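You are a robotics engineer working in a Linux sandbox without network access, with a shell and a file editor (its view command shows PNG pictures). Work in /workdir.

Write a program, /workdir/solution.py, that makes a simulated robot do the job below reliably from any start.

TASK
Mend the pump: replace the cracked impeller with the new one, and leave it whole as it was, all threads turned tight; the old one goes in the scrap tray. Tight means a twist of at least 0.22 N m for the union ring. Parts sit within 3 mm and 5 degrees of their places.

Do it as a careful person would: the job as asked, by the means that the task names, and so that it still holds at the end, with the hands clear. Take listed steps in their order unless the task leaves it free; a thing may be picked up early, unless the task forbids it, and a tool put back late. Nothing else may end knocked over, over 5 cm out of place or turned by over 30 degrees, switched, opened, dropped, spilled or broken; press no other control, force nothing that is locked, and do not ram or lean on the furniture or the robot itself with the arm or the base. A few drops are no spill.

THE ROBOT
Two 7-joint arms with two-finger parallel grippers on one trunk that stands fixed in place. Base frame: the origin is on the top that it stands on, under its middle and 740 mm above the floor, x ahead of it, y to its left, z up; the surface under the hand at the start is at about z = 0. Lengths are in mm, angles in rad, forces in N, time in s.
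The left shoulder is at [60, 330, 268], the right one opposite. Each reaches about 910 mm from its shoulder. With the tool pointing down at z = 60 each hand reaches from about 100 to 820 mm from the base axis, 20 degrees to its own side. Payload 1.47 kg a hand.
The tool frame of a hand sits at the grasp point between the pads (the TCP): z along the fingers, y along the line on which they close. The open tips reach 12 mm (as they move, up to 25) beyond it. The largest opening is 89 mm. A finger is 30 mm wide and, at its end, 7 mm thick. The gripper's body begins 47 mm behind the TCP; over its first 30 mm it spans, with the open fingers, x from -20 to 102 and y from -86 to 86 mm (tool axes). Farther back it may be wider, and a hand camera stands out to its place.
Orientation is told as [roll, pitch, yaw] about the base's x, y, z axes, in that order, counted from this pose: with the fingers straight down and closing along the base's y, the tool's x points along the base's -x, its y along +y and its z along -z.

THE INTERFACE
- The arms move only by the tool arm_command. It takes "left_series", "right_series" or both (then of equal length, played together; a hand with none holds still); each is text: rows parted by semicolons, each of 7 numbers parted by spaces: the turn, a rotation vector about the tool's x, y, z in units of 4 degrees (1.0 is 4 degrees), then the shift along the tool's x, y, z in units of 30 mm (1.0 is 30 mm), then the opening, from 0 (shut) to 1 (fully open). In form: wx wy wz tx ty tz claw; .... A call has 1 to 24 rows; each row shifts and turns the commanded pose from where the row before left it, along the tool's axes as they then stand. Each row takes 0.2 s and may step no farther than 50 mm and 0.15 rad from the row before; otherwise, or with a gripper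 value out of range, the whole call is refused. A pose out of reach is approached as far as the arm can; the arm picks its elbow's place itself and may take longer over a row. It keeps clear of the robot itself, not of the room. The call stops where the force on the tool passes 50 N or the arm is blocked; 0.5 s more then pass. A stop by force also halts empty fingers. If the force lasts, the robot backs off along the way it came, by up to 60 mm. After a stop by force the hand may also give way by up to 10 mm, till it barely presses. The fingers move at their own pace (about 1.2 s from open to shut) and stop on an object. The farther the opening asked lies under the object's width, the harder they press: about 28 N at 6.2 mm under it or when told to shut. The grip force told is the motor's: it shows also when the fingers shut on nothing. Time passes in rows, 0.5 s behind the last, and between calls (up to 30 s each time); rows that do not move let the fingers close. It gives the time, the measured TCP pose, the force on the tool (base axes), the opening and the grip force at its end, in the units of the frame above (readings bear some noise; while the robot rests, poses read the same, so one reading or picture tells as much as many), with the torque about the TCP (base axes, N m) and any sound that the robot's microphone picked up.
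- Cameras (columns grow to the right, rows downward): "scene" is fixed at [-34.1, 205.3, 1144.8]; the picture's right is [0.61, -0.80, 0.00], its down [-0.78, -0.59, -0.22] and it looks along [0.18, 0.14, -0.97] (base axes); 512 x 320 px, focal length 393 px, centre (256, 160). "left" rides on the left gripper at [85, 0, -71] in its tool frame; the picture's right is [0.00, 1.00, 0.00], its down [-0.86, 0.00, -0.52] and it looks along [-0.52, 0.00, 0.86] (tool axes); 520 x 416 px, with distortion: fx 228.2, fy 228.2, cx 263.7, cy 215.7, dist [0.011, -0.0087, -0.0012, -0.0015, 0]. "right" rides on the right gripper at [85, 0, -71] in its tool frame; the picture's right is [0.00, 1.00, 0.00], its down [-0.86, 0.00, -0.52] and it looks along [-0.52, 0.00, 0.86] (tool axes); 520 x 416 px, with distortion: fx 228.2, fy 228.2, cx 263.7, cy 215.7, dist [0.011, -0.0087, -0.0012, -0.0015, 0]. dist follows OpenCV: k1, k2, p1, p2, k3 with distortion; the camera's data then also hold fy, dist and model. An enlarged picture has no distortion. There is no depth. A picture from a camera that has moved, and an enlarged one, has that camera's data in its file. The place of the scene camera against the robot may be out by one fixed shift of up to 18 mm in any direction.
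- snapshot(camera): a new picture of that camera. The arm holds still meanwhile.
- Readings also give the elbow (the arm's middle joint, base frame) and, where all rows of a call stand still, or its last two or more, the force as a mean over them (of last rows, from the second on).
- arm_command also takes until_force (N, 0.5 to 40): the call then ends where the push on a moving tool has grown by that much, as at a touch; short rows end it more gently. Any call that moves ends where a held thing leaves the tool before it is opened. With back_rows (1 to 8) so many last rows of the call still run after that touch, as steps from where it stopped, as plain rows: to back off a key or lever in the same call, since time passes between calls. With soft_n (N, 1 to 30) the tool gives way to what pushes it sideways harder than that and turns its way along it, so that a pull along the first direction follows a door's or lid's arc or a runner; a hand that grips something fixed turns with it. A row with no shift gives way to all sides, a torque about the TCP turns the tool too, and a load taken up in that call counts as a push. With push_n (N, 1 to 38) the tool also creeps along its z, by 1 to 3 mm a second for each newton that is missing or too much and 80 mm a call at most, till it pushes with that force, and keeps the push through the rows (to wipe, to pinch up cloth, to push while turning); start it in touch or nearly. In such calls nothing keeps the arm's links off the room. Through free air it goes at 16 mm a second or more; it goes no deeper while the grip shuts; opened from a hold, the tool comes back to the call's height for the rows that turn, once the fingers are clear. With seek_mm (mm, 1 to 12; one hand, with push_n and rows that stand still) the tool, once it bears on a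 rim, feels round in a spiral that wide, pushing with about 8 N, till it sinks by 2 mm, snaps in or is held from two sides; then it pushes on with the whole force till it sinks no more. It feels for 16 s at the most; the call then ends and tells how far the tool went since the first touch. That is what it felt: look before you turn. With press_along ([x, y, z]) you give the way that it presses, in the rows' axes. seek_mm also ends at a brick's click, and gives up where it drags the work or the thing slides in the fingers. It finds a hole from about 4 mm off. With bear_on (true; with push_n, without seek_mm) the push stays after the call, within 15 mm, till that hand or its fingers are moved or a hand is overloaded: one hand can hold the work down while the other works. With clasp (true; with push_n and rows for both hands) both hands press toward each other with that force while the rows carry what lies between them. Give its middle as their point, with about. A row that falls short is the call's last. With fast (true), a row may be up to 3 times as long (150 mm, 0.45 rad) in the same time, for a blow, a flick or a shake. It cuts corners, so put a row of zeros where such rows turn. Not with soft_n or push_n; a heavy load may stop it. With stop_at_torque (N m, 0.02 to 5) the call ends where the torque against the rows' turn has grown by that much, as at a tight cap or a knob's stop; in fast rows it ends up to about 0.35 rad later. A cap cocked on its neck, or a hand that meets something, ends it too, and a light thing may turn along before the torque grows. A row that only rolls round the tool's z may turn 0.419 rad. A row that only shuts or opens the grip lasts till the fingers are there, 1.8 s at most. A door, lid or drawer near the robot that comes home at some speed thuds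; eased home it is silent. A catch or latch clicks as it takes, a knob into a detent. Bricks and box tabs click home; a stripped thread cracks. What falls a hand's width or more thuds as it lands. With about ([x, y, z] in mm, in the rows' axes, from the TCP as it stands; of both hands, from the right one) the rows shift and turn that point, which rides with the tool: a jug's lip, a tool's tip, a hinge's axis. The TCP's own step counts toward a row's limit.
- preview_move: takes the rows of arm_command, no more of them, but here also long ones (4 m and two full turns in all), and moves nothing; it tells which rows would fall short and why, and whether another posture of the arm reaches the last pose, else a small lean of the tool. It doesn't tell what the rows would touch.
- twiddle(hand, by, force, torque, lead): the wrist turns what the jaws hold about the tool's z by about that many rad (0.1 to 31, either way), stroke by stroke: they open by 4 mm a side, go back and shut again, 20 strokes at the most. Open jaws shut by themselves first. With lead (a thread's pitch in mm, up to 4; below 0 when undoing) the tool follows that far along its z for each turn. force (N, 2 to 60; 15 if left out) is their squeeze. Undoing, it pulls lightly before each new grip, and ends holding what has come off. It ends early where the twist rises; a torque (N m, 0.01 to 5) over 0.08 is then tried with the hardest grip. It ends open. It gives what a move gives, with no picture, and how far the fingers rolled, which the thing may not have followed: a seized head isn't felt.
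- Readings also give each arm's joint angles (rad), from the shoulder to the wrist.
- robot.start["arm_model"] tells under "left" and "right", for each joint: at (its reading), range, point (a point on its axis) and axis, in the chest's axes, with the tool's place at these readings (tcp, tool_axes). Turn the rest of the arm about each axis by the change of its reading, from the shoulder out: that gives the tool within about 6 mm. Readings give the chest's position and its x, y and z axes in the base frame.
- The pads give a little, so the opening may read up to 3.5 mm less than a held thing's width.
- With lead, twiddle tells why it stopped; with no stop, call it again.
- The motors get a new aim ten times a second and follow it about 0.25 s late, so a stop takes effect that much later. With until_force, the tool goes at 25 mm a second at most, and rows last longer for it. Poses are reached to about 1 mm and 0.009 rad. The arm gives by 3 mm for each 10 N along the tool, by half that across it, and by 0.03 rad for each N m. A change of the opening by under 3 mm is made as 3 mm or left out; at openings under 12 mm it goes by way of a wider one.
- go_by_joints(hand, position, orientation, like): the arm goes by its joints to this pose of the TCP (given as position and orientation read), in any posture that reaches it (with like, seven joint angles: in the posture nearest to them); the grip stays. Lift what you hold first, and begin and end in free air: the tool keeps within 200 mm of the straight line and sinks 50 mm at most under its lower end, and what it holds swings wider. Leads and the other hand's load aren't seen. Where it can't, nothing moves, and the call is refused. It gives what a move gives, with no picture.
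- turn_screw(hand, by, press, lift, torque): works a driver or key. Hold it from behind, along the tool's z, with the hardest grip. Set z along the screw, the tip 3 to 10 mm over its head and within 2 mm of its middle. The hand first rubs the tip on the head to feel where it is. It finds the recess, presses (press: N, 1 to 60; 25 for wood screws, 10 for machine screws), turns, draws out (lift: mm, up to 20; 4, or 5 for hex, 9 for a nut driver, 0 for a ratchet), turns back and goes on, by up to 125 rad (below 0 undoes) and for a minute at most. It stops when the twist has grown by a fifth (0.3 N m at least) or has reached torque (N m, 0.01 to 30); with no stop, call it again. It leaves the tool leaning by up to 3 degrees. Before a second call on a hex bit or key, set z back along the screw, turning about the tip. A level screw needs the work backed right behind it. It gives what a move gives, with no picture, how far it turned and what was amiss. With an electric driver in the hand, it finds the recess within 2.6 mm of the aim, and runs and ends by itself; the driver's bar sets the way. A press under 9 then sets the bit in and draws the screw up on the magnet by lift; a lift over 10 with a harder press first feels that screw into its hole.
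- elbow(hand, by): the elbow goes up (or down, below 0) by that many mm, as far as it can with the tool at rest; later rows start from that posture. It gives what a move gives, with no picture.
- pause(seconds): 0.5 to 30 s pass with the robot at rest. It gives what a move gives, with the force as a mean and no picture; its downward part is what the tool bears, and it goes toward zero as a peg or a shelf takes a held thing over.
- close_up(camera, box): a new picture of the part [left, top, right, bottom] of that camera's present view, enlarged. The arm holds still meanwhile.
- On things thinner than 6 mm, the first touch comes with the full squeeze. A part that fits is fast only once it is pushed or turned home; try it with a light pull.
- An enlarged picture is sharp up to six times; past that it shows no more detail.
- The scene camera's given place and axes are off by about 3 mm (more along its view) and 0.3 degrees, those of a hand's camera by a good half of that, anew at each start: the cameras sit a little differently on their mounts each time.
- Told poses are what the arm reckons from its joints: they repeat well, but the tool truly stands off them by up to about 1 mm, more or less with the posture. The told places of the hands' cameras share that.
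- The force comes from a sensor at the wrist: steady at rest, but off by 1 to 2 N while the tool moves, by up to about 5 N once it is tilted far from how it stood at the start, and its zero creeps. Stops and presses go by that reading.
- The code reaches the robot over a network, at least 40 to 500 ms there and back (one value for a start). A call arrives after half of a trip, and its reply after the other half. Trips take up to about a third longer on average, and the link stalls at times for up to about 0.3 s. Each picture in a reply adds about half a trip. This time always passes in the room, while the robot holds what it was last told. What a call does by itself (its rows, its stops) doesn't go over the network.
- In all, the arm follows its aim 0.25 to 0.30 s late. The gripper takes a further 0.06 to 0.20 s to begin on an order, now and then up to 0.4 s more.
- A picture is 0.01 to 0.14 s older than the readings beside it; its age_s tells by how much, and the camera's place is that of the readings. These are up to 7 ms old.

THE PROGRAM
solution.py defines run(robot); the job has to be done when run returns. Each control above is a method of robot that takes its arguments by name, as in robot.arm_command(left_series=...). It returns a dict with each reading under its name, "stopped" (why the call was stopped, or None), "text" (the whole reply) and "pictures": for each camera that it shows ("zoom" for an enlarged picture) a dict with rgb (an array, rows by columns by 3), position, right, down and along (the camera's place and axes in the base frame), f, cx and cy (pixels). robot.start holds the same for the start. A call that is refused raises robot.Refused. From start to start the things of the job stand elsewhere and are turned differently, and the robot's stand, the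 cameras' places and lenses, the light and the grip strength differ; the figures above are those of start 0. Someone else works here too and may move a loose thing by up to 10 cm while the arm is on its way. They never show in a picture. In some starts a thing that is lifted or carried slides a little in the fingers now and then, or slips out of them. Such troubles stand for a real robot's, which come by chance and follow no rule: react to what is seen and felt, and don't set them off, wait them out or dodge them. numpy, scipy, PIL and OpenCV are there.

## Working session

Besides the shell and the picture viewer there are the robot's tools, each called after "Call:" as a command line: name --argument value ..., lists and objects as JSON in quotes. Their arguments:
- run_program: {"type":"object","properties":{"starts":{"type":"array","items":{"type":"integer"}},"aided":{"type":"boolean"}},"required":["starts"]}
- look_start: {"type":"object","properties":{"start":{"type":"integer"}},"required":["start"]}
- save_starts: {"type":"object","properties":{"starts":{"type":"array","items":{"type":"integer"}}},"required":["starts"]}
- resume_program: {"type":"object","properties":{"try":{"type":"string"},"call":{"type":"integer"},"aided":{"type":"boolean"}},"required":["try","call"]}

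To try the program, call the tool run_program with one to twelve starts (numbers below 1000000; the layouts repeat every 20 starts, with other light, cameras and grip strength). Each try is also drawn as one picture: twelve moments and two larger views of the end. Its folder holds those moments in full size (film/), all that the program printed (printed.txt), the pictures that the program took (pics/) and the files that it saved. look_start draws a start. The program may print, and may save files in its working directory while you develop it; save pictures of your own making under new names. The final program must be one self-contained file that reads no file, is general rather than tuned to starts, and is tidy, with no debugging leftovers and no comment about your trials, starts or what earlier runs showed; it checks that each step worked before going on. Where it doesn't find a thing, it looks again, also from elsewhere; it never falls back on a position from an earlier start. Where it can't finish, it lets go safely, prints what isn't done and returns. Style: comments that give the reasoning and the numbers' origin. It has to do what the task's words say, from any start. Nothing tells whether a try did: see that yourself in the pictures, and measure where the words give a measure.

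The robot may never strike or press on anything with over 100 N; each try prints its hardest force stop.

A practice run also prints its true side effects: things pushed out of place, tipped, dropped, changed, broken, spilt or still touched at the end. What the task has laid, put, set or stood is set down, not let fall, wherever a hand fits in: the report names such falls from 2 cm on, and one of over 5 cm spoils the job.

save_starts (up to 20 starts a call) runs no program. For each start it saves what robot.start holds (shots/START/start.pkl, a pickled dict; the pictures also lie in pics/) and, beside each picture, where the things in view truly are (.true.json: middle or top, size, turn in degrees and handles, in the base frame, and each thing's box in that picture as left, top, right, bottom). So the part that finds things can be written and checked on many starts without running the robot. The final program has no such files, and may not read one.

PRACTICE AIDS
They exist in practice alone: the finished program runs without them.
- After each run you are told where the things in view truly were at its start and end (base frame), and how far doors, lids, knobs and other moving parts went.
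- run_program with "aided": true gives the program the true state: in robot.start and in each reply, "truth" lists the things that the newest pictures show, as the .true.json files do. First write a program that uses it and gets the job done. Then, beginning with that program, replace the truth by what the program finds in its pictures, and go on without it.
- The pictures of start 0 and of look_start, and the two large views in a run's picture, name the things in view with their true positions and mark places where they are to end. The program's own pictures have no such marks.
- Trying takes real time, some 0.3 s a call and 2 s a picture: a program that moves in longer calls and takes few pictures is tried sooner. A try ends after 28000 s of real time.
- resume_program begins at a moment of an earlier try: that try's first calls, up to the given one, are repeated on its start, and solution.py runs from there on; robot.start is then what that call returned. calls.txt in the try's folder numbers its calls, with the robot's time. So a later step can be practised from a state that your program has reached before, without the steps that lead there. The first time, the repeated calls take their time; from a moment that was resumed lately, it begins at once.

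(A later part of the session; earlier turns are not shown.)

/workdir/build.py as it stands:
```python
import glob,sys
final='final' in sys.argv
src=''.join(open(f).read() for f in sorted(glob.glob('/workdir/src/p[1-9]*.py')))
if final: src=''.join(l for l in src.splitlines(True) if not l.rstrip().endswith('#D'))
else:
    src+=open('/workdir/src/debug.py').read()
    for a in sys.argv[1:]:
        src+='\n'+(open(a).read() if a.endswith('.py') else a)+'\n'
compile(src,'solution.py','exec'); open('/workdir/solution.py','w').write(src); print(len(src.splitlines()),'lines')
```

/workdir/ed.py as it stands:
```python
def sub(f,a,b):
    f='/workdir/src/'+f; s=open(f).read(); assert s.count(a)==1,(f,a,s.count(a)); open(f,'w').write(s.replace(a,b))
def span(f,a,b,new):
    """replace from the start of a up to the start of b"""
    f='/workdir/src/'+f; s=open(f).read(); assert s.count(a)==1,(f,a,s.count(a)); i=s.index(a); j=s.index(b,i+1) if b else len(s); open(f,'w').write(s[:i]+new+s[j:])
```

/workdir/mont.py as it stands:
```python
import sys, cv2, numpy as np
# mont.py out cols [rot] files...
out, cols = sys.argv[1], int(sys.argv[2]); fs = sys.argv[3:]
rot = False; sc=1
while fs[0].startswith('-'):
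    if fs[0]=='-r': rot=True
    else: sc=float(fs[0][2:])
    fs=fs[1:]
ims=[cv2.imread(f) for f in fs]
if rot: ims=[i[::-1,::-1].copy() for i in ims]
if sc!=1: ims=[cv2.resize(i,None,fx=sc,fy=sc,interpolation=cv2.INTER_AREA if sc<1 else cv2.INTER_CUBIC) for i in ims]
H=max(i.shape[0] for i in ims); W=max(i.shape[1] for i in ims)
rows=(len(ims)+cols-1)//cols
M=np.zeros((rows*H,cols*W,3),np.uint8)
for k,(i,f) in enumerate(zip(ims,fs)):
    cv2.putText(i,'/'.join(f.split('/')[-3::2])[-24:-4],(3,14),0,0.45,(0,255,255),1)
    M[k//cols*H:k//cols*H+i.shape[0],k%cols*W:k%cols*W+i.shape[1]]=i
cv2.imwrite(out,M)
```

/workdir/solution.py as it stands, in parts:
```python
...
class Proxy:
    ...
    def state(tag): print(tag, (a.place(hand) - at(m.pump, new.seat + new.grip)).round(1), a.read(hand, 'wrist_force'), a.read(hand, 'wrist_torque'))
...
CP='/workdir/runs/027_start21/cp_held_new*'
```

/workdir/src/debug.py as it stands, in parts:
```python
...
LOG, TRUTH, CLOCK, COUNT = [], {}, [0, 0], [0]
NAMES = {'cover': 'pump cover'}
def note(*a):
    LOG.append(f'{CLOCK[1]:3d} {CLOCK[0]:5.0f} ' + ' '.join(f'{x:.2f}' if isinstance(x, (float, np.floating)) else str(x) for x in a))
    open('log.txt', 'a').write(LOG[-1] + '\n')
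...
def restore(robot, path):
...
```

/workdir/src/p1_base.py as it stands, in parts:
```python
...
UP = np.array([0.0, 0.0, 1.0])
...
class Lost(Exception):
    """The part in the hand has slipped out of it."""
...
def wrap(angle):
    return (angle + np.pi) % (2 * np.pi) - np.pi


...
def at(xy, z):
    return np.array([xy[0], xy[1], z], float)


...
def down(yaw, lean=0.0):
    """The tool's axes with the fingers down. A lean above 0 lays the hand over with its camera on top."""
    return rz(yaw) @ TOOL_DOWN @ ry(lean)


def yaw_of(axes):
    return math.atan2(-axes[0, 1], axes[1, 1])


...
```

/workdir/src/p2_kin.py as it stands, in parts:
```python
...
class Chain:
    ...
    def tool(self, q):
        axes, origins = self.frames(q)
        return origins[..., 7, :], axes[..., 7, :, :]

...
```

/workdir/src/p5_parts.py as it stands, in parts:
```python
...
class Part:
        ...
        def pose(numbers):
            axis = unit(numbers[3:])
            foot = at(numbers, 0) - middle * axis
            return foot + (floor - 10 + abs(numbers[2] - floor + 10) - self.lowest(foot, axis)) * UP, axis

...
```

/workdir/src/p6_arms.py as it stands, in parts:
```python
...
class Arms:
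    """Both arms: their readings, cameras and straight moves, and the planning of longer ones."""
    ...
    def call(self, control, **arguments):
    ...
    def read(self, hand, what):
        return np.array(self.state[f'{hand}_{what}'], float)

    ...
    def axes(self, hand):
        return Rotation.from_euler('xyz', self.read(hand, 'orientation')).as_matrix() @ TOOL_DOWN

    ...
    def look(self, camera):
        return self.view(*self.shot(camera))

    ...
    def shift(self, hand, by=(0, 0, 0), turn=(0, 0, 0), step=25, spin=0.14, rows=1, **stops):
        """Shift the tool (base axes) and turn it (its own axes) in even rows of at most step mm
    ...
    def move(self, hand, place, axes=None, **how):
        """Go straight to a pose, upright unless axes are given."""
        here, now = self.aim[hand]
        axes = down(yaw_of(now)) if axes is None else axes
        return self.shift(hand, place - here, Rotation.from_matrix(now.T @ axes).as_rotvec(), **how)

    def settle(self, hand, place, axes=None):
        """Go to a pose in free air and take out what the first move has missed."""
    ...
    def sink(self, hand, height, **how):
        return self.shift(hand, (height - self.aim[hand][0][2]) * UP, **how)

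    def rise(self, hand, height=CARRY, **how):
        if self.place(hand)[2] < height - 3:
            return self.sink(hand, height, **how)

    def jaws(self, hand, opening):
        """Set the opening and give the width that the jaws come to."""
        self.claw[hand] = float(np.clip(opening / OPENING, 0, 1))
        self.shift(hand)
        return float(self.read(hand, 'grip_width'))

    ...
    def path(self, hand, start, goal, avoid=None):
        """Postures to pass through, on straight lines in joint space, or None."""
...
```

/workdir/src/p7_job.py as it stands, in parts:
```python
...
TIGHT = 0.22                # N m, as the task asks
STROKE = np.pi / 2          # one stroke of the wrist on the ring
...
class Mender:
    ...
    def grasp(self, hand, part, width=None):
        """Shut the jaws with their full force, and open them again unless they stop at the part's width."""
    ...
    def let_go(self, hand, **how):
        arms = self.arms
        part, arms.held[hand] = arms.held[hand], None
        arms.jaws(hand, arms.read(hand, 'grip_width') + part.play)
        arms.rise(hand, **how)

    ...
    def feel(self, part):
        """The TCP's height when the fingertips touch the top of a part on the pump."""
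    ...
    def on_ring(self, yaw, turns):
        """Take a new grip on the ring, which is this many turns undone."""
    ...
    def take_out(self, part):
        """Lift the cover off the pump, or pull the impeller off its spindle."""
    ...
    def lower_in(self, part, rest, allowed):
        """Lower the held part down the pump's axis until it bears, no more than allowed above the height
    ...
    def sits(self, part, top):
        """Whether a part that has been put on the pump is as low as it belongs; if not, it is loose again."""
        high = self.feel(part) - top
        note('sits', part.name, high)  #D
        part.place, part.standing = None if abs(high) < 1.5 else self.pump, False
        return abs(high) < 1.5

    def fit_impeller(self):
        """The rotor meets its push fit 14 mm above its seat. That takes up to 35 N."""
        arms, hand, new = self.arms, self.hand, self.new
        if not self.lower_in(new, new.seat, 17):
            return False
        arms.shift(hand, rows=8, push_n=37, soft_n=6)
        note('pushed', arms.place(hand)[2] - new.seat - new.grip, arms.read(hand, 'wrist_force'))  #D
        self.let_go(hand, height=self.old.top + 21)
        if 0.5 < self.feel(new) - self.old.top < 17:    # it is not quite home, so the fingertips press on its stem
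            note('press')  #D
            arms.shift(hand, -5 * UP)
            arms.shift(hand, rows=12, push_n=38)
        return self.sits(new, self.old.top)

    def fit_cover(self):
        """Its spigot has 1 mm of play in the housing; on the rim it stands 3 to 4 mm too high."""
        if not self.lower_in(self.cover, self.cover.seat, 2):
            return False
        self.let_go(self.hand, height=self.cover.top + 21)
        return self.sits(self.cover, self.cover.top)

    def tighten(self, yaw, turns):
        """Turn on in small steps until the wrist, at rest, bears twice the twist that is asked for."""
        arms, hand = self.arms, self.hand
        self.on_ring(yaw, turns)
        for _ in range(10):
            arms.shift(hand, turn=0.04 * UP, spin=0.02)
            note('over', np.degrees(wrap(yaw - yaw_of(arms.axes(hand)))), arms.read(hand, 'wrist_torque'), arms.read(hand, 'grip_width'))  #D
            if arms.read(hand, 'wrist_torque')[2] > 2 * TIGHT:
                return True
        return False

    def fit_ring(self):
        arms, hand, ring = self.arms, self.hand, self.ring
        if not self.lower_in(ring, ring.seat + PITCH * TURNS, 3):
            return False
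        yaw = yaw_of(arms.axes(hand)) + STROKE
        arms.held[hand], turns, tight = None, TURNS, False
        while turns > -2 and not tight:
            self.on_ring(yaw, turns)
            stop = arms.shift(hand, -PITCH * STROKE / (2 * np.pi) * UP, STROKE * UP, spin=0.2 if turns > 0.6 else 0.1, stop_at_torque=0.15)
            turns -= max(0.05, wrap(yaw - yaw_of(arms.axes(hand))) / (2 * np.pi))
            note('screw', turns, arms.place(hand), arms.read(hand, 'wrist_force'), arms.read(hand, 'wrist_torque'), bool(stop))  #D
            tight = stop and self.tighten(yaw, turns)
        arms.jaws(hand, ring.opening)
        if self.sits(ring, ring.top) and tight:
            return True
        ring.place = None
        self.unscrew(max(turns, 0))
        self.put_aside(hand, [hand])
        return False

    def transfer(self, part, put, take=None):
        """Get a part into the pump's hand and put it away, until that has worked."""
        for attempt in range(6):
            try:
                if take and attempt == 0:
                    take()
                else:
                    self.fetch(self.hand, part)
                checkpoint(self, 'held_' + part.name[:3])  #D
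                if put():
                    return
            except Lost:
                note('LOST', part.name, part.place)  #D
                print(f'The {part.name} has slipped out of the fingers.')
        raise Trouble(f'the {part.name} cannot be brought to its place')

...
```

```bash
cd /workdir && ls runs/030_start21/ && python mont.py /tmp/m.png 2 runs/030_start21/k0*z.jpg && cut -c1-175 runs/030_start21/trace.txt | head -22
```

```text
calls.txt
film
film.png
k01z.jpg
k01z.pkl
k02z.jpg
k02z.pkl
k03z.jpg
k03z.pkl
k04z.jpg
k04z.pkl
log.txt
pics
printed.txt
solution.py
trace.txt
328 508.7 arm r n5 [0.0 0.0 0.1 | 0.5 0.3 -84.7]  p 105.8 10.7 206.0 o 0.1 -0.2 -165.4 F 0.3 0.0 -0.5 T 0.01 0.05 -0.01 w 14.0 g 28 q -0.79 0.60 2.33 2.48 -0.46 1.15 1.58 
329 510.3 arm r n5 [0.1 -1.7 -38.2 | -27.2 50.2 -2.2]  p 108.2 -47.4 207.9 o -0.6 -1.8 -126.9 F 0.5 0.2 -0.3 T -0.01 0.09 -0.01 w 14.0 g 28 q -0.78 0.92 2.34 2.60 -0.59 1.34 1
330 511.3 go_ r n1 [0.0 0.0 0.0 | 0.0 0.0 0.0]  p 107.2 -47.4 208.2 o -1.0 -1.6 -127.1 F 0.7 0.3 -0.4 T -0.04 0.12 -0.02 w 14.0 g 28 q -0.90 0.84 2.42 2.62 -0.51 1.27 0.95 
331 512.9 arm r n5 [-1.4 1.2 -37.2 | -45.9 24.6 3.2]  p 112.2 -100.1 204.7 o -0.1 0.2 -90.1 F 0.6 0.1 -0.2 T -0.02 0.10 -0.02 w 14.0 g 28 q -0.89 1.16 2.44 2.74 -0.64 1.48 0.4
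332 513.9 go_ r n1 [0.0 0.0 0.0 | 0.0 0.0 0.0]  p 113.0 -100.0 205.0 o -0.1 0.0 -89.8 F 0.4 0.2 -0.2 T -0.01 0.08 -0.01 w 14.0 g 28 q -1.02 1.07 2.52 2.75 -0.55 1.40 0.32 
334 515.1 arm r n1 [-0.1 0.0 0.0 | 1.0 0.5 11.0] {'until_force': 5} p 113.1 -99.2 194.5 o -0.1 0.0 -89.8 F 0.7 0.2 -0.3 T -0.01 0.12 -0.01 w 14.0 g 28 q -1.02 1.07 2.49 2.77 -
335 515.9 arm r n1 [0.0 0.0 0.0 | 0.0 0.0 5.0]  p 112.8 -99.6 188.9 o -0.1 0.0 -89.8 F 0.5 0.0 -0.4 T 0.01 0.09 -0.01 w 14.0 g 28 q -1.02 1.06 2.48 2.79 -0.58 1.35 0.33 
336 516.8 arm r n1 [-0.1 0.0 0.0 | 0.6 0.7 -0.1]  p 113.5 -98.1 189.3 o -0.1 0.0 -89.8 F 0.2 0.1 -0.3 T -0.01 0.05 -0.01 w 14.0 g 28 q -1.02 1.06 2.48 2.79 -0.58 1.35 0.33 
337 517.6 arm r n1 [-0.1 0.0 0.0 | -0.9 -0.0 0.3]  p 113.8 -99.1 188.8 o -0.1 0.0 -89.8 F 0.5 0.0 -0.2 T 0.01 0.09 -0.01 w 14.0 g 28 q -1.02 1.06 2.48 2.79 -0.58 1.35 0.32 
338 522.4 arm r n24 [0.0 0.0 0.0 | 0.0 0.1 47.8] {'until_force': 4} p 114.0 -99.2 151.1 o -0.1 0.0 -89.8 F 0.5 0.2 0.6 T 0.01 0.11 -0.01 w 14.0 g 28 q -1.04 1.03 2.40 2.87 -0.
339 524.6 arm r n8 [0.0 0.0 0.0 | 0.0 0.0 0.0] {'push_n': 37, 'soft_n': 6} p 114.2 -96.8 136.8 o 0.1 1.1 -90.1 F -1.8 -5.2 33.6 T -0.02 0.21 0.01 w 14.0 g 28 q -1.05 1.02 2.36
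340 526.5 arm r n1 [0.0 0.0 0.0 | 0.0 0.0 0.0]  p 114.1 -97.2 136.9 o 0.1 1.1 -90.1 F 0.6 0.0 0.7 T -0.06 0.12 0.00 w 33.6 g 0 q -1.05 1.02 2.36 2.90 -0.71 1.18 0.35 
341 527.5 arm r n2 [0.0 0.0 0.0 | 0.7 0.1 -35.1]  p 112.4 -101.7 157.2 o 0.4 0.3 -90.1 F 0.5 0.3 0.3 T -0.03 0.09 -0.01 w 33.6 g 0 q -1.03 1.06 2.42 2.87 -0.66 1.27 0.35 
342 529.0 arm r n1 [0.0 0.0 0.0 | 0.0 0.0 0.0]  p 112.2 -100.8 156.3 o 0.0 0.0 -90.1 F 0.3 0.0 0.2 T 0.01 0.06 -0.01 w 0.0 g 22 q -1.03 1.05 2.41 2.86 -0.65 1.26 0.35 
343 529.8 arm r n1 [0.4 -0.3 0.0 | 2.8 1.2 -11.8]  p 113.5 -98.8 167.9 o 0.0 0.1 -90.1 F 0.4 0.3 0.0 T -0.04 0.08 -0.02 w 0.0 g 22 q -1.02 1.06 2.43 2.83 -0.63 1.30 0.34 
344 530.6 arm r n1 [0.0 -0.1 0.0 | -0.2 0.0 -1.1]  p 113.5 -98.6 169.8 o -0.3 -0.6 -90.1 F 0.3 0.0 -0.1 T 0.02 0.07 -0.01 w 0.0 g 23 q -1.01 1.04 2.42 2.82 -0.62 1.31 0.34 
345 531.5 arm r n1 [-0.3 0.6 0.1 | -0.4 0.0 0.8]  p 113.4 -98.8 168.5 o 0.0 0.0 -90.1 F 0.3 0.2 0.2 T -0.01 0.06 -0.01 w 0.0 g 22 q -1.02 1.06 2.43 2.83 -0.63 1.30 0.35 
346 534.8 arm r n16 [0.0 0.0 0.0 | 0.0 0.0 23.5] {'until_force': 3} p 113.6 -98.6 151.0 o 0.0 0.0 -90.1 F 0.4 -0.2 0.8 T 0.01 0.08 0.00 w 0.0 g 22 q -1.02 1.03 2.39 2.87 -0.67
347 535.6 arm r n1 [0.0 0.0 0.0 | 0.0 0.0 -5.0]  p 113.7 -99.3 155.7 o 0.0 0.0 -90.1 F 0.4 0.0 -0.1 T 0.00 0.08 -0.01 w 0.0 g 22 q -1.02 1.04 2.40 2.86 -0.66 1.26 0.35 
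348 537.4 arm r n1 [0.0 0.0 0.0 | 0.0 0.0 0.0]  p 113.8 -98.8 156.4 o 0.0 0.0 -90.1 F 0.5 0.3 0.1 T -0.03 0.08 -0.01 w 59.6 g 0 q -1.02 1.04 2.40 2.85 -0.66 1.26 0.35 
349 538.3 arm r n1 [0.0 0.0 0.0 | -0.4 -0.1 -19.0]  p 113.5 -99.3 175.4 o 0.0 0.1 -90.0 F 0.5 0.2 0.2 T 0.00 0.09 -0.01 w 59.6 g 0 q -1.01 1.07 2.44 2.82 -0.62 1.32 0.35 
351 539.9 arm r n1 [0.0 0.0 0.0 | 0.0 0.0 0.0]  p 113.6 -99.5 175.4 o 0.0 0.2 -90.0 F 0.5 0.3 -0.1 T -0.02 0.09 -0.01 w 33.6 g 0 q -1.01 1.07 2.44 2.82 -0.62 1.32 0.35 
```

View /tmp/m.png

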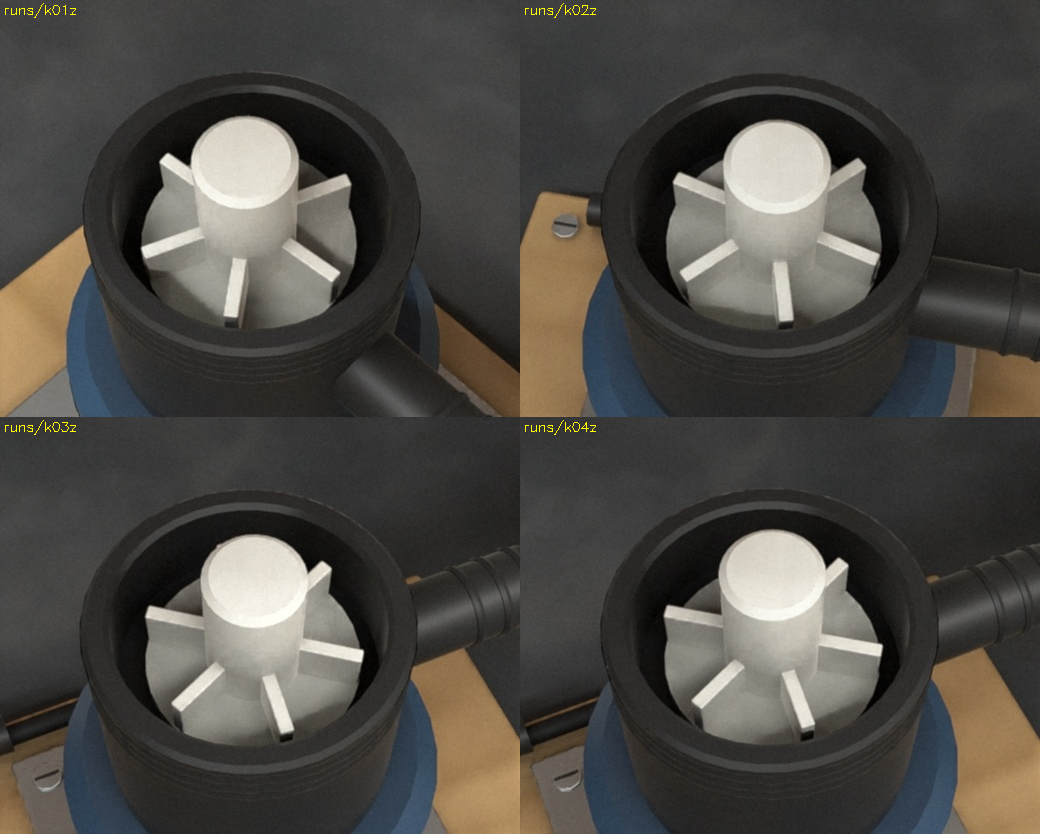

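```bash
cd /workdir && cat > /tmp/e2.py <<'EOF'
import sys; sys.path.insert(0,'/workdir')
from ed import *
span('p7_job.py',"    def fit_impeller(self):","    def fit_cover(self):",'''    def square_up(self, part):
        """Shut the jaws on the stem and draw it onto the pump's axis, along one line and then across it,
        until it is found within 1 mm (1.3 degrees) of that axis on both. Gives whether it was."""
        arms, hand = self.arms, self.hand
        yaw, place, found = yaw_of(arms.chain[hand].tool(self.posture)[1]), at(self.pump, part.seat + part.grip + 1), [np.inf]
        arms.jaws(hand, part.opening)
        for turn in (0, STROKE) * 4:
            arms.settle(hand, place, down(yaw + turn))
            if not self.grasp(hand, part):
                return False
            # Where the stem does not yield, the arm does: by 0.15 mm for each newton.
            found.append(abs((arms.place(hand) - place) @ arms.axes(hand)[:, 1]))
            note('square', arms.axes(hand).T @ (arms.place(hand) - place), arms.axes(hand).T @ arms.read(hand, 'wrist_force'))  #D
            arms.settle(hand, place)
            note('   then', arms.axes(hand).T @ (arms.place(hand) - place), arms.axes(hand).T @ arms.read(hand, 'wrist_force'))  #D
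            arms.jaws(hand, part.opening)
            if max(found[-2:]) < 1:
                return True
        return False

    def fit_impeller(self):
        """The rotor meets its push fit 14 mm above its seat. That takes up to 35 N."""
        arms, hand, new = self.arms, self.hand, self.new
        if not self.lower_in(new, new.seat, 17):
            return False
        arms.shift(hand, rows=8, push_n=37, soft_n=6)
        note('pushed', arms.place(hand)[2] - new.seat - new.grip, arms.read(hand, 'wrist_force'))  #D
        self.let_go(hand, height=self.old.top + 21)
        if 1.7 < self.feel(new) - self.old.top < 17:    # it is not quite home, so the fingertips press on its stem
            note('press')  #D
            arms.shift(hand, -5 * UP)
            arms.shift(hand, rows=12, push_n=38)
            arms.rise(hand, self.old.top + 21)
        # The arm bends aside under such a push, and leaves the impeller leaning by up to 5 degrees.
        upright = self.square_up(new)
        peek(self, new)  #D
        return self.sits(new, self.old.top)

''')
open('/workdir/src/debug.py','a').write('''def peek(m, part):
    a = m.arms
    if 'truth' in a.robot.start:
        a.rise(m.hand, 180); a.look(m.hand); t = TRUTH.get(NAMES.get(part.name, part.name)); note('true', part.name, t and (t['centre'], t['tilt'], t['foot_top_z']))
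''')
EOF
python /tmp/e2.py && cat > src/x_fit.py <<'EOF'
def run(robot):
    m = restore(robot, CP); a = m.arms; hand = m.hand; new = m.new
    for i in range(4):
        print(m.fit_impeller()); top = new.top; m.take_out(new)
    print('\n'.join(l for l in LOG if any(w in l for w in ('square', 'then', 'true', 'feel', 'press'))))
EOF
python build.py src/x_fit.py "CP='/workdir/runs/027_start21/cp_held_new*'"
```

```text
1607 lines
```

Call:
resume_program --try "027_start21" --call 327 --aided true

```text
start 21: the program ran to its end; ended at 821 s after 228 calls; force stops 0; side effects: hb impeller is still touched; picture: runs/031_start21/film.png
truly, at the start (base frame, mm): new impeller middle [105.0, 12.0, 24.0], turned 66.0 degrees; pump cover middle [113.0, -99.0, 133.0], turned 135.0 degrees; union ring middle [113.0, -99.0, 111.0], turned 135.0 degrees; scrap top [640.0, -222.0, 4.0], turned 134.0 degrees
truly, at the end (base frame, mm): new impeller middle [114.0, -98.0, 148.0], turned 140.0 degrees; pump cover middle [230.0, 50.0, 27.0], turned 165.0 degrees; union ring middle [300.0, -74.0, 9.0], turned -143.0 degrees; cracked impeller middle [644.0, -226.0, 28.0], turned 40.0 degrees; scrap top [640.0, -222.0, 4.0], turned 134.0 degrees; leaflet middle [-236.0, -93.0, 133.0], turned 120.0 degrees
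True
True
True
True
347   536 feel new impeller 151.40 0.40
351   541 square [-0.2 -0.1  0.3] [ 0.41  0.89 -0.31]
354   543    then [ 0.  -0.4  0.3] [ 0.9  -2.3   0.01]
359   551 square [-0.1  0.5 -0.4] [-0.5  0.1 -0.7]
362   554    then [-0.1  0.3 -0.4] [ 1.19  1.88 -4.81]
365   556 true new impeller ([113.0, -99.0, 103.0], 1, [78.0, 127.0])
370   564 feel new impeller 151.20 0.20
378   575 feel new impeller 151.30 0.30
404   615 feel new impeller 151.20 0.20
410   622 square [ 0.6 -0.5  0.1] [ 0.3  0.8 -0.4]
411   622    then [-0.1 -0.3  0.1] [ 2.   -0.32 -0.18]
416   630 square [-0.6 -0.3  0.3] [-0.7  0.8 -0.6]
417   631    then [ 0.1 -0.1  0.2] [-2.5   0.99  0.12]
420   633 true new impeller ([113.0, -99.0, 103.0], 1, [78.0, 127.0])
425   641 feel new impeller 151.10 0.10
433   652 feel new impeller 151.10 0.10
459   692 feel new impeller 151.80 0.80
465   698 square [-0.4  0.3  0.1] [-0.1  0.5 -0.1]
468   700    then [-0.3  0.1 -0.2] [-3.21  1.68 -1.19]
473   708 square [ 0.3  0.6 -0.4] [-0.51  1.4  -0.89]
476   711    then [ 0.   0.5 -0.3] [ 0.81  2.6  -2.1 ]
479   713 true new impeller ([113.0, -99.0, 103.0], 1, [79.0, 128.0])
484   721 feel new impeller 151.20 0.20
492   732 feel new impeller 151.50 0.50
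516   769 feel new impeller 151.20 0.20
521   774 square [0.1 0.3 0.1] [-0.1  0.4  0.1]
523   776    then [-0.1  0.3  0.1] [0.79 3.   0.11]
528   784 square [-0.7 -0.   0.2] [-0.51  1.2  -0.49]
531   786    then [-0.5 -0.1  0.1] [-3.31  1.28  0.1 ]
534   788 true new impeller ([113.0, -99.0, 103.0], 1, [79.0, 127.0])
539   796 feel new impeller 151.40 0.40
547   808 feel new impeller 151.10 0.10
```

```bash
cd /workdir && cat > src/x_fit.py <<'EOF'
def run(robot):
    m = restore(robot, CP); a = m.arms; hand = m.hand; new = m.new
    def profile(tag, step, n, until, centre=False):
        out = []
        for i in range(n):
            a.shift(hand, step * UP + (at(m.pump - a.place(hand)[:2], 0) if centre else 0), rows=2)
            p, f = a.place(hand) - at(m.pump, new.seat + new.grip), a.read(hand, 'wrist_force')
            out.append(f'{p[2]:.1f}:{f[2]:.0f}' + (f'({p[0]:.1f},{p[1]:.1f}|{f[0]:.0f},{f[1]:.0f})' if centre else ''))
            if until(p[2], f[2]): break
        print(tag, ' '.join(out))
    m.lower_in(new, new.seat, 17)
    for i in range(2):
        profile('push', -3, 16, lambda z, f: f > 36, True)
        a.held[hand] = None; a.jaws(hand, new.opening); print(a.place(hand), a.read(hand, 'wrist_force')); a.shift(hand, 30 * UP); a.aim[hand] = a.pose(hand)
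        peek(m, new); print(LOG[-1], 'high', m.feel(new) - m.old.top)
        a.jaws(hand, new.opening); a.settle(hand, at(m.pump, m.old.top + 5)); a.sink(hand, new.seat + new.grip, step=4); m.grasp(hand, new)
        profile('pull', 1, 30, lambda z, f: z > 13)
EOF
python build.py src/x_fit.py "CP='/workdir/runs/027_start21/cp_held_new*'"
```

```text
1619 lines
```

Call:
resume_program --try "027_start21" --call 327 --aided true

```text
start 21: the program ran to its end; ended at 620 s after 95 calls; force stops 0; side effects: hb impeller is still touched; picture: runs/032_start21/film.png
truly, at the start (base frame, mm): new impeller middle [105.0, 12.0, 24.0], turned 66.0 degrees; pump cover middle [113.0, -99.0, 133.0], turned 135.0 degrees; union ring middle [113.0, -99.0, 111.0], turned 135.0 degrees; scrap top [640.0, -222.0, 4.0], turned 134.0 degrees
truly, at the end (base frame, mm): new impeller middle [114.0, -99.0, 117.0], turned 144.0 degrees; pump cover middle [230.0, 50.0, 27.0], turned 165.0 degrees; union ring middle [300.0, -74.0, 9.0], turned -143.0 degrees; cracked impeller middle [644.0, -226.0, 28.0], turned 40.0 degrees; scrap top [640.0, -222.0, 4.0], turned 134.0 degrees; leaflet middle [-236.0, -93.0, 133.0], turned 120.0 degrees
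push 13.9:6(0.1,0.3|-0,-2) 12.5:9(0.2,0.6|-2,-1) 10.7:12(-0.1,1.2|0,-1) 8.8:13(0.3,0.5|-2,1) 6.2:13(0.0,0.5|-1,2) 3.1:13(0.2,0.0|-0,2) 0.5:15(0.1,0.2|-1,2) 0.5:22(0.1,0.2|-1,-2) -0.9:26(0.5,0.2|-3,-1) -1.4:31(0.5,0.2|-4,-4) -1.5:39(0.0,0.1|-4,-8)
[113.7 -98.9 136.6] [1.5 0.9 2.7]
353   538 true new impeller ([113.0, -99.0, 102.0], 0, [78.0, 126.0]) high 0.5
pull 0.5:-3 0.5:-6 0.6:-9 1.7:-10 2.6:-10 3.7:-14 4.6:-13 5.3:-13 6.6:-13 7.7:-14 8.4:-14 9.3:-13 10.1:-13 12.2:-11 15.2:0
push 12.2:-2(-0.5,-0.4|2,-2) 11.6:5(0.0,0.7|2,-4) 10.7:9(0.1,1.1|0,-4) 9.1:11(0.0,0.8|1,-3) 7.1:13(0.3,0.2|-1,-2) 3.9:13(0.2,0.2|0,-2) 1.2:13(-0.3,0.2|2,-3) -1.4:14(0.1,0.0|-1,-2) -1.4:22(0.0,0.1|1,-8) -1.4:29(0.0,0.1|0,-12) -1.4:38(0.0,0.1|-1,-16)
[113.4 -98.7 136.7] [-0.4 -0.2  2.8]
394   587 true new impeller ([113.0, -98.0, 102.0], 1, [78.0, 127.0]) high 0.5
pull 0.2:0 0.2:-3 0.2:-7 0.4:-9 1.2:-11 2.2:-14 3.4:-13 4.2:-13 5.5:-13 6.5:-14 6.9:-14 8.4:-13 9.1:-14 10.0:-13 12.3:-10 14.8:-0
```

```bash
cd /workdir && cat > /tmp/e3.py <<'EOF'
import sys; sys.path.insert(0,'/workdir')
from ed import *
span('p7_job.py',"    def square_up(self, part):","    def fit_cover(self):",'''    def push_home(self):
        """Push down the pump's axis with just over the 35 N that a push fit may take. Under that load the
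        arm bends aside, which would tilt the part and jam it; so each step steers back to the axis."""
        arms, hand = self.arms, self.hand
        for _ in range(20):
            if arms.shift(hand, at(self.pump - arms.place(hand)[:2], -3), rows=2) or arms.read(hand, 'wrist_force')[2] > 36:
                break
        note('pushed', _, arms.place(hand) - at(self.pump, self.new.seat + self.new.grip), arms.read(hand, 'wrist_force'))  #D
        arms.move(hand, at(self.pump, arms.place(hand)[2]))     # this takes the load off

    def fit_impeller(self):
        """The rotor meets its push fit 14 mm above its seat."""
        arms, hand, new = self.arms, self.hand, self.new
        if not self.lower_in(new, new.seat, 17):
            return False
        self.push_home()
        arms.held[hand], yaw, height = None, yaw_of(arms.axes(hand)), arms.place(hand)[2]
        # The stem may have slid up between the pads, or lean along them: it is taken again, higher and crosswise.
        for turn in (STROKE, 0, STROKE):
            arms.jaws(hand, new.opening)
            arms.settle(hand, at(self.pump, height + 4), down(yaw + turn))
            if self.grasp(hand, new):
                self.push_home()
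                arms.jaws(hand, new.opening)
            peek(self, new)  #D
            if self.sits(new, self.old.top):
                return True
        return False

''')
sub('p7_job.py',"for attempt in range(6):","for attempt in range(10):")
EOF
python /tmp/e3.py && cat > src/x_fit.py <<'EOF'
def run(robot):
    m = restore(robot, CP); a = m.arms; hand = m.hand; new = m.new
    for i in range(3):
        print(m.fit_impeller()); top = new.top; m.take_out(new)
    print('\n'.join(l for l in LOG if any(w in l for w in ('pushed', 'true', 'sits', 'lower'))))
EOF
python build.py src/x_fit.py "CP='/workdir/runs/027_start21/cp_held_new*'"
```

```text
1598 lines
```

Call:
resume_program --try "027_start21" --call 327 --aided true

```text
start 21: the program ran to its end; ended at 726 s after 166 calls; force stops 0; side effects: hb impeller is still touched; picture: runs/033_start21/film.png
truly, at the start (base frame, mm): new impeller middle [105.0, 12.0, 24.0], turned 66.0 degrees; pump cover middle [113.0, -99.0, 133.0], turned 135.0 degrees; union ring middle [113.0, -99.0, 111.0], turned 135.0 degrees; scrap top [640.0, -222.0, 4.0], turned 134.0 degrees
truly, at the end (base frame, mm): new impeller middle [113.0, -99.0, 148.0], turned 145.0 degrees; pump cover middle [230.0, 50.0, 27.0], turned 165.0 degrees; union ring middle [300.0, -74.0, 9.0], turned -143.0 degrees; cracked impeller middle [644.0, -226.0, 28.0], turned 40.0 degrees; scrap top [640.0, -222.0, 4.0], turned 134.0 degrees; leaflet middle [-236.0, -93.0, 133.0], turned 120.0 degrees
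True
True
True
337   522 lower new impeller [ 0.1  0.4 14.2] [0.6 0.6 0.1]
348   533 pushed 10 [ 0.1  0.3 -1.1] [-3.  -7.9 38.7]
358   546 pushed 5 [ 0.5  0.2 -1.2] [ -1.  -14.   36.5]
362   549 true new impeller ([113.0, -99.0, 102.0], 0, [78.0, 126.0])
366   556 sits new impeller 0.30
389   590 lower new impeller [-0.3  0.2 13.9] [0.5 0.4 0.1]
400   602 pushed 10 [-0.1  0.4 -1.3] [-5.9 -9.1 39.2]
412   617 pushed 5 [ 0.4  0.3 -1.1] [ -4.4 -10.6  38.3]
416   620 true new impeller ([113.0, -99.0, 102.0], 0, [78.0, 126.0])
422   629 sits new impeller 0.20
446   665 lower new impeller [-0.2 -0.4 14.6] [0.3 0.1 0.5]
457   676 pushed 10 [ 0.1  0.4 -1.4] [ -1.6 -11.2  39.6]
470   692 pushed 6 [ 0.4  0.4 -1.1] [ -1.5 -14.   43.4]
474   695 true new impeller ([113.0, -99.0, 102.0], 0, [78.0, 126.0])
480   704 sits new impeller 0.30
```

```bash
cd /workdir && cat > /tmp/e4.py <<'EOF'
import sys; sys.path.insert(0,'/workdir')
from ed import *
span('p7_job.py',"    def push_home(self):","    def fit_cover(self):",'''    def push_home(self):
        """Push down the pump's axis with just over the 35 N that a push fit may take. Under that load the
        arm bends aside, which would tilt the part and jam it; so each step steers back to the axis."""
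        arms, hand = self.arms, self.hand
        forces = []  #D
        for _ in range(20):
            if arms.shift(hand, at(self.pump - arms.place(hand)[:2], -3), rows=2) or arms.read(hand, 'wrist_force')[2] > 36:
                break
            forces.append(round(arms.read(hand, 'wrist_force')[2]))  #D
        note('pushed', forces, arms.place(hand) - at(self.pump, self.new.seat + self.new.grip), arms.read(hand, 'wrist_force'))  #D
        arms.move(hand, at(self.pump, arms.place(hand)[2]))     # this takes the load off

    def fit_impeller(self):
        """The rotor meets its push fit 14 mm above its seat."""
        arms, hand, new = self.arms, self.hand, self.new
        if not self.lower_in(new, new.seat, 17):
            return False
        self.push_home()
        # The stem may still lean along the pads. Jaws that shut on it crosswise draw it upright.
        arms.held[hand] = None
        arms.jaws(hand, new.opening)
        arms.settle(hand, at(self.pump, arms.place(hand)[2] + 3), down(yaw_of(arms.axes(hand)) + STROKE))
        if self.grasp(hand, new):
            arms.jaws(hand, new.opening)
        peek(self, new)  #D
        if self.sits(new, self.old.top):
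            return True
        # It slides in the pads at about 25 N. If the fit is tighter than that, the fingertips press on its top.
        self.push_home()
        return self.sits(new, self.old.top)

''')
EOF
python /tmp/e4.py && cat > src/x_fit.py <<'EOF'
def run(robot):
    m = restore(robot, CP); a = m.arms; hand = m.hand; new = m.new
    print(m.fit_impeller())
    for lift in (8, 12):
        a.jaws(hand, new.opening); a.settle(hand, at(m.pump, m.old.top + 5)); a.sink(hand, new.seat + new.grip, step=4); m.grasp(hand, new)
        a.shift(hand, lift * UP, step=2); a.move(hand, a.place(hand)); a.jaws(hand, new.opening)
        print(m.sits(new, m.old.top)); m.push_home(); print(m.sits(new, m.old.top)); a.jaws(hand, 50); peek(m, new)
    print('\n'.join(l for l in LOG if any(w in l for w in ('pushed', 'true', 'sits', 'lower'))))
EOF
python build.py src/x_fit.py "CP='/workdir/runs/027_start21/cp_held_new*'"
```

```text
1603 lines
```

Call:
resume_program --try "027_start21" --call 327 --aided true

```text
start 21: the program ran to its end; ended at 635 s after 107 calls; force stops 0; side effects: none; picture: runs/034_start21/film.png
truly, at the start (base frame, mm): new impeller middle [105.0, 12.0, 24.0], turned 66.0 degrees; pump cover middle [113.0, -99.0, 133.0], turned 135.0 degrees; union ring middle [113.0, -99.0, 111.0], turned 135.0 degrees; scrap top [640.0, -222.0, 4.0], turned 134.0 degrees
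truly, at the end (base frame, mm): new impeller middle [113.0, -99.0, 102.0], turned 145.0 degrees; pump cover middle [230.0, 50.0, 27.0], turned 165.0 degrees; union ring middle [300.0, -74.0, 9.0], turned -143.0 degrees; cracked impeller middle [644.0, -226.0, 28.0], turned 40.0 degrees; scrap top [640.0, -222.0, 4.0], turned 134.0 degrees; leaflet middle [-236.0, -93.0, 133.0], turned 120.0 degrees
True
False
True
False
True
337   522 lower new impeller [ 0.2  0.4 16.7] [0.6 0.3 0.4]
349   534 pushed [7, 9, 12, 13, 13, 13, 14, 23, 25, 27, 34] [ 0.1  0.3 -1. ] [-4.  -8.6 41.4]
358   545 true new impeller ([113.0, -99.0, 102.0], 1, [78.0, 126.0])
364   553 sits new impeller 0.30
378   572 sits new impeller 1.70
386   580 pushed [0, 3, 10, 13, 19, 26, 34] [ 0.1  0.3 13.1] [-1.8 -6.7 40.7]
394   589 sits new impeller 0.00
397   592 true new impeller ([113.0, -99.0, 102.0], 0, [78.0, 126.0])
413   612 sits new impeller 7.80
423   622 pushed [0, 2, 9, 13, 13, 13, 22, 26, 33] [ 0.4  0.2 13.3] [ 0.9 -9.  40.7]
431   632 sits new impeller 0.20
434   635 true new impeller ([113.0, -99.0, 102.0], 0, [78.0, 126.0])
```

```bash
cd /workdir && python - <<'EOF'
import sys; sys.path.insert(0,'/workdir')
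from ed import *
sub('p7_job.py',"self.lower_in(new, new.seat, 17)","self.lower_in(new, new.seat, 18)")
EOF
cat > src/x_fit.py <<'EOF'
def run(robot):
    m = restore(robot, CP); a = m.arms; hand = m.hand
    def tighten(yaw, turns):
        for k in range(2):
            m.on_ring(yaw, turns)
            for i in range(8):
                a.shift(hand, turn=0.04 * UP, spin=0.02); t = [a.read(hand, 'wrist_torque')[2]]
                for j in range(2):
                    a.shift(hand, rows=5); t.append(a.read(hand, 'wrist_torque')[2])
                if i == 3: print([x for x in a.state['text'].split('\n') if 'force' in x or 'torque' in x or 'mean' in x], [k for k in a.state if hand in k])
                a.call('pause', seconds=1); t.append(a.read(hand, 'wrist_torque')[2])
                print(round(np.degrees(wrap(yaw - yaw_of(a.axes(hand)))), 1), np.array(t), a.read(hand, 'grip_width'))
            a.jaws(hand, 73); peek(m, m.ring); print(LOG[-1], TRUTH['union ring']['yaw'])
        return True
    m.tighten = tighten
    print(m.fit_ring())
EOF
python build.py src/x_fit.py "CP='/workdir/runs/027_start35/cp_held_uni_237*'"
```

```text
1611 lines
```

Call:
resume_program --try "027_start35" --call 237 --aided true

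```text
start 35: the program ran to its end; ended at 579 s after 149 calls; force stops 0; side effects: none; picture: runs/035_start35/film.png
truly, at the start (base frame, mm): new impeller middle [186.0, -143.0, 24.0], turned -148.0 degrees; pump cover middle [113.0, -170.0, 133.0], turned 135.0 degrees; union ring middle [113.0, -170.0, 111.0], turned 135.0 degrees; scrap top [640.0, -293.0, 4.0], turned 134.0 degrees
truly, at the end (base frame, mm): pump cover middle [112.0, -169.0, 133.0], turned 135.0 degrees; union ring middle [113.0, -170.0, 111.0], turned 130.0 degrees; cracked impeller middle [645.0, -294.0, 28.0], turned 61.0 degrees; scrap top [640.0, -293.0, 4.0], turned 134.0 degrees; leaflet middle [-233.0, -216.0, 133.0], turned 124.0 degrees
1.8 [ 0.61 -0.5  -0.46 -0.42] 58.0
3.8 [-0.5  -0.43 -0.38 -0.32] 57.6
6.2 [ 0.46 -0.29 -0.19 -0.08] 57.2
['left_wrist_force: [0.6, -1.5, 0.8]', 'left_mean force: [0.19, -0.76, 0.65]', 'left_wrist_torque: [0.16, 0.14, 0.06]', 'left_gripper_force: 0.1', 'right_wrist_force: [0.0, -4.9, 0.5]', 'right_mean force: [-1.91, -3.77, 0.26]', 'right_wrist_torque: [-0.19, 0.4, -0.1]', 'right_gripper_force: 27.8'] ['right_position', 'right_orientation', 'right_wrist_force', 'right_mean force', 'right_wrist_torque', 'right_grip_width', 'right_gripper_force', 'right_joint angles', 'right_elbow', "right joints allow a turn about the tool's z of"]
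8.4 [ 0.19 -0.26 -0.1   0.16] 56.8
10.6 [-0.34 -0.3  -0.21  0.12] 56.4
12.9 [-0.58  0.66  0.72  0.54] 56.8
15.1 [-0.44 -0.75 -0.48 -0.24] 56.8
16.9 [ 1.11  0.54 -0.64 -0.48] 57.2
340   514 true union ring ([113.0, -170.0, 111.0], 0, [102.0, 120.0]) 131.0
1.6 [ 0.65  0.19 -0.57 -0.25] 58.0
3.8 [ 0.38  0.62 -0.62  0.42] 58.0
6.3 [ 0.64 -0.38 -0.18 -0.74] 58.0
['left_wrist_force: [0.0, -0.4, 0.7]', 'left_mean force: [0.13, -0.67, 0.69]', 'left_wrist_torque: [0.07, 0.06, 0.05]', 'left_gripper_force: 0.0', 'right_wrist_force: [1.4, -1.3, -0.2]', 'right_mean force: [0.43, -0.57, 0.93]', 'right_wrist_torque: [0.41, 0.37, 0.0]', 'right_gripper_force: 28.1'] ['right_position', 'right_orientation', 'right_wrist_force', 'right_mean force', 'right_wrist_torque', 'right_grip_width', 'right_gripper_force', 'right_joint angles', 'right_elbow', "right joints allow a turn about the tool's z of"]
9.0 [ 0.18 -0.55  0.   -0.31] 57.6
11.4 [ 0.49 -0.65 -0.06 -0.93] 57.6
13.5 [ 0.19 -0.53 -0.9   0.1 ] 57.2
15.5 [0.89 0.16 0.87 0.55] 56.8
17.2 [ 1.12 -0.64 -0.62 -0.67] 57.2
379   570 true union ring ([113.0, -170.0, 111.0], 0, [102.0, 120.0]) 130.0
True
```

```bash
cd /workdir && grep screw runs/035_start35/log.txt | tail -4 && cat > src/x_fit.py <<'EOF'
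def run(robot):
    m = restore(robot, CP); a = m.arms; hand = m.hand
    def yaw_now():
        a.look(hand); return TRUTH['union ring']['yaw']
    def tighten(yaw, turns):
        print('at stop', yaw_now())
        m.on_ring(yaw, turns); print('gripped', yaw_now(), a.read(hand, 'wrist_torque')[2])
        out = []
        for i in range(8):
            a.shift(hand, turn=0.04 * UP, spin=0.02); out.append((round(np.degrees(wrap(yaw - yaw_of(a.axes(hand)))), 1), a.read(hand, 'wrist_torque')[2], yaw_now()))
        print(' '.join('%.1f/%.2f/%d' % x for x in out)); out = []
        m.on_ring(yaw - 1.0, turns); print('regripped', yaw_now())
        for i in range(16):
            a.shift(hand, turn=-0.04 * UP, spin=0.02); out.append((round(np.degrees(wrap(yaw - 1 - yaw_of(a.axes(hand)))), 1), a.read(hand, 'wrist_torque')[2], yaw_now()))
        print(' '.join('%.1f/%.2f/%d' % x for x in out)); out = []
        m.on_ring(yaw, turns); print('regripped', yaw_now())
        for i in range(20):
            a.shift(hand, turn=0.04 * UP, spin=0.02); out.append((round(np.degrees(wrap(yaw - yaw_of(a.axes(hand)))), 1), a.read(hand, 'wrist_torque')[2], yaw_now()))
        print(' '.join('%.1f/%.2f/%d' % x for x in out))
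        return True
    m.tighten = tighten
    print(m.fit_ring())
EOF
python build.py src/x_fit.py "CP='/workdir/runs/027_start35/cp_held_uni_237*'"
```

```text
289   434 screw 0.74 [ 113.3 -169.3  127. ] [ 1.1 -4.3  0.7] [-0.01  0.06  0.03] False
293   441 screw 0.49 [ 113.1 -169.2  125.2] [-0.4  0.   0.1] [ 0.19 -0.07 -0.01] False
297   449 screw 0.24 [ 113.3 -169.5  124.8] [ 0.5 -2.3  0.1] [-0.06 -0.15  0.03] False
302   459 screw -0.00 [ 113.2 -168.9  124.7] [ 1.5  0.5 -0.3] [-0.17  0.24 -0.29] True
1617 lines
```

Call:
resume_program --try "027_start35" --call 237 --aided true

```text
start 35: the program ran to its end; ended at 536 s after 175 calls; force stops 0; side effects: none; picture: runs/036_start35/film.png
truly, at the start (base frame, mm): new impeller middle [186.0, -143.0, 24.0], turned -148.0 degrees; pump cover middle [113.0, -170.0, 133.0], turned 135.0 degrees; union ring middle [113.0, -170.0, 111.0], turned 135.0 degrees; scrap top [640.0, -293.0, 4.0], turned 134.0 degrees
truly, at the end (base frame, mm): pump cover middle [112.0, -169.0, 133.0], turned 135.0 degrees; union ring middle [113.0, -170.0, 111.0], turned 130.0 degrees; cracked impeller middle [645.0, -294.0, 28.0], turned 61.0 degrees; scrap top [640.0, -293.0, 4.0], turned 134.0 degrees; leaflet middle [-233.0, -216.0, 133.0], turned 124.0 degrees
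at stop 140.0
gripped 140.0 -0.01
2.5/0.13/139 4.7/0.24/137 6.9/0.35/137 9.0/-0.38/136 11.5/0.61/135 13.5/0.79/133 15.3/0.98/132 17.4/0.79/131
regripped 131.0
-0.6/-0.53/131 -3.1/-0.84/131 -5.3/-0.79/131 -7.9/-0.64/131 -10.0/-0.68/132 -12.8/-0.29/132 -15.4/-0.42/132 -17.6/-0.39/132 -19.7/0.06/132 -22.5/-0.57/134 -24.9/-0.29/137 -27.2/0.07/139 -29.7/0.06/142 -31.9/-0.06/144 -34.4/0.01/146 -36.7/0.04/149
regripped 149.0
2.3/0.04/145 4.6/-0.05/143 6.7/-0.14/140 9.1/0.21/138 11.3/0.26/136 13.5/-0.55/134 15.8/-0.47/132 17.4/0.81/131 19.4/0.83/131 21.6/0.82/131 24.2/0.35/131 27.0/-0.19/131 29.1/0.03/131 32.3/0.04/131 34.3/0.12/131 36.5/-0.40/131 38.6/-0.44/131 40.2/1.15/131 42.3/0.53/130 44.6/0.79/130
True
```

```bash
cd /workdir && python - <<'EOF'
import sys; sys.path.insert(0,'/workdir')
from ed import *
span('p7_job.py',"    def tighten(self, yaw, turns):","    def fit_ring(self):",'''    def tighten(self, yaw, turns):
        """Turn on in small steps until the ring has twice borne double the twist that is asked for. The
        wrist may tremble against it, so a twist counts either way: a loose ring would yield to both."""
        arms, hand, borne = self.arms, self.hand, 0
        self.on_ring(yaw, turns)
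        for _ in range(10):
            arms.shift(hand, turn=0.04 * UP, spin=0.02)
            note('over', np.degrees(wrap(yaw - yaw_of(arms.axes(hand)))), arms.read(hand, 'wrist_torque')[2])  #D
            borne += abs(arms.read(hand, 'wrist_torque')[2]) > 2 * TIGHT
            if borne == 2:
                return True
        return False

''')
EOF
for s in 11 23 26 12; do echo == $s; awk '{for(i=1;i<=NF;i++){if($i=="w")w=$(i+1); if($i=="g")g=$(i+1); if($i=="o")y=$(i+3); if($i=="p")p=$(i+1)" "$(i+2)}; c=(g>20 && w>14.2 && w<15.5); if(c!=pc) print $1, (c?"shut":"open"), p, y; pc=c}' runs/027_start$s/trace.txt | tr '\n' ';'; echo; done
```

```text
== 11
106 shut 290.1 149.9 44.4;108 open 447.1 -82.9 83.5;109 shut 290.2 150.2 44.4;121 open 170.1 -4.6 165.3;200 shut 170.0 -4.3 165.0;218 open 289.7 149.1 45.7;
== 23
106 shut 340.9 102.7 30.1;108 open 566.8 -207.0 69.9;109 shut 339.3 101.8 30.1;120 open 275.3 -80.4 15.3;235 shut 359.3 -82.6 30.3;248 open 341.2 102.5 29.6;
== 26
109 shut 113.5 -98.9 -104.9;122 open 309.8 -109.7 -149.3;348 shut 231.9 -61.2 -134.1;363 open 113.4 -100.9 -105.7;
== 12
115 shut 159.7 199.8 -15.3;128 open 330.1 119.9 14.6;213 shut 329.6 120.1 14.5;228 open 160.1 199.7 -15.1;
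```

```bash
cd /workdir && cat > src/x_stress.py <<'EOF'
_call, _transfer = Arms.call, Mender.transfer
RNG, BUDGET = [None], [0, 0]
def transfer(self, part, put, take=None):
    if RNG[0] is None:
        RNG[0] = np.random.default_rng(int(abs(self.arms.robot.start['pictures']['scene']['position'][0]) * 10) + SEED)
    BUDGET[:] = RNG[0].random() < ODDS[part.name[:3]], RNG[0].integers(0, 7)
    return _transfer(self, part, put, take)
def call(self, control, **arguments):
    for hand, part in self.held.items():
        if part and BUDGET[0] and control == 'arm_command' and hand + '_series' in arguments and len(arguments) == 1:
            rows = [r.split() for r in arguments[hand + '_series'].split(';')]
            if len(rows) >= 3:
                BUDGET[1] -= 1
                if BUDGET[1] < 0:
                    BUDGET[0] = 0
                    k = RNG[0].integers(0, len(rows) - 2)
                    rows = rows[:k + 3]
                    for r in rows[k:]: r[6] = '%.3f' % min(1, (self.read(hand, 'grip_width') + 14) / 89)
                    self.held[hand] = None
                    _call(self, control, **{hand + '_series': '; '.join(' '.join(r) for r in rows)})
                    note('DROP', part.name, self.place(hand)); print('drop', part.name, self.place(hand).round())
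                    self.aim[hand] = self.pose(hand); part.place, part.standing = self.place(hand)[:2], False
                    raise Lost(part)
    return _call(self, control, **arguments)
Arms.call, Mender.transfer = call, transfer
EOF
python build.py src/x_stress.py "SEED=1; ODDS=dict(uni=0.6, cov=0.25, cra=0.2, new=0.9)"
```

```text
1622 lines
```

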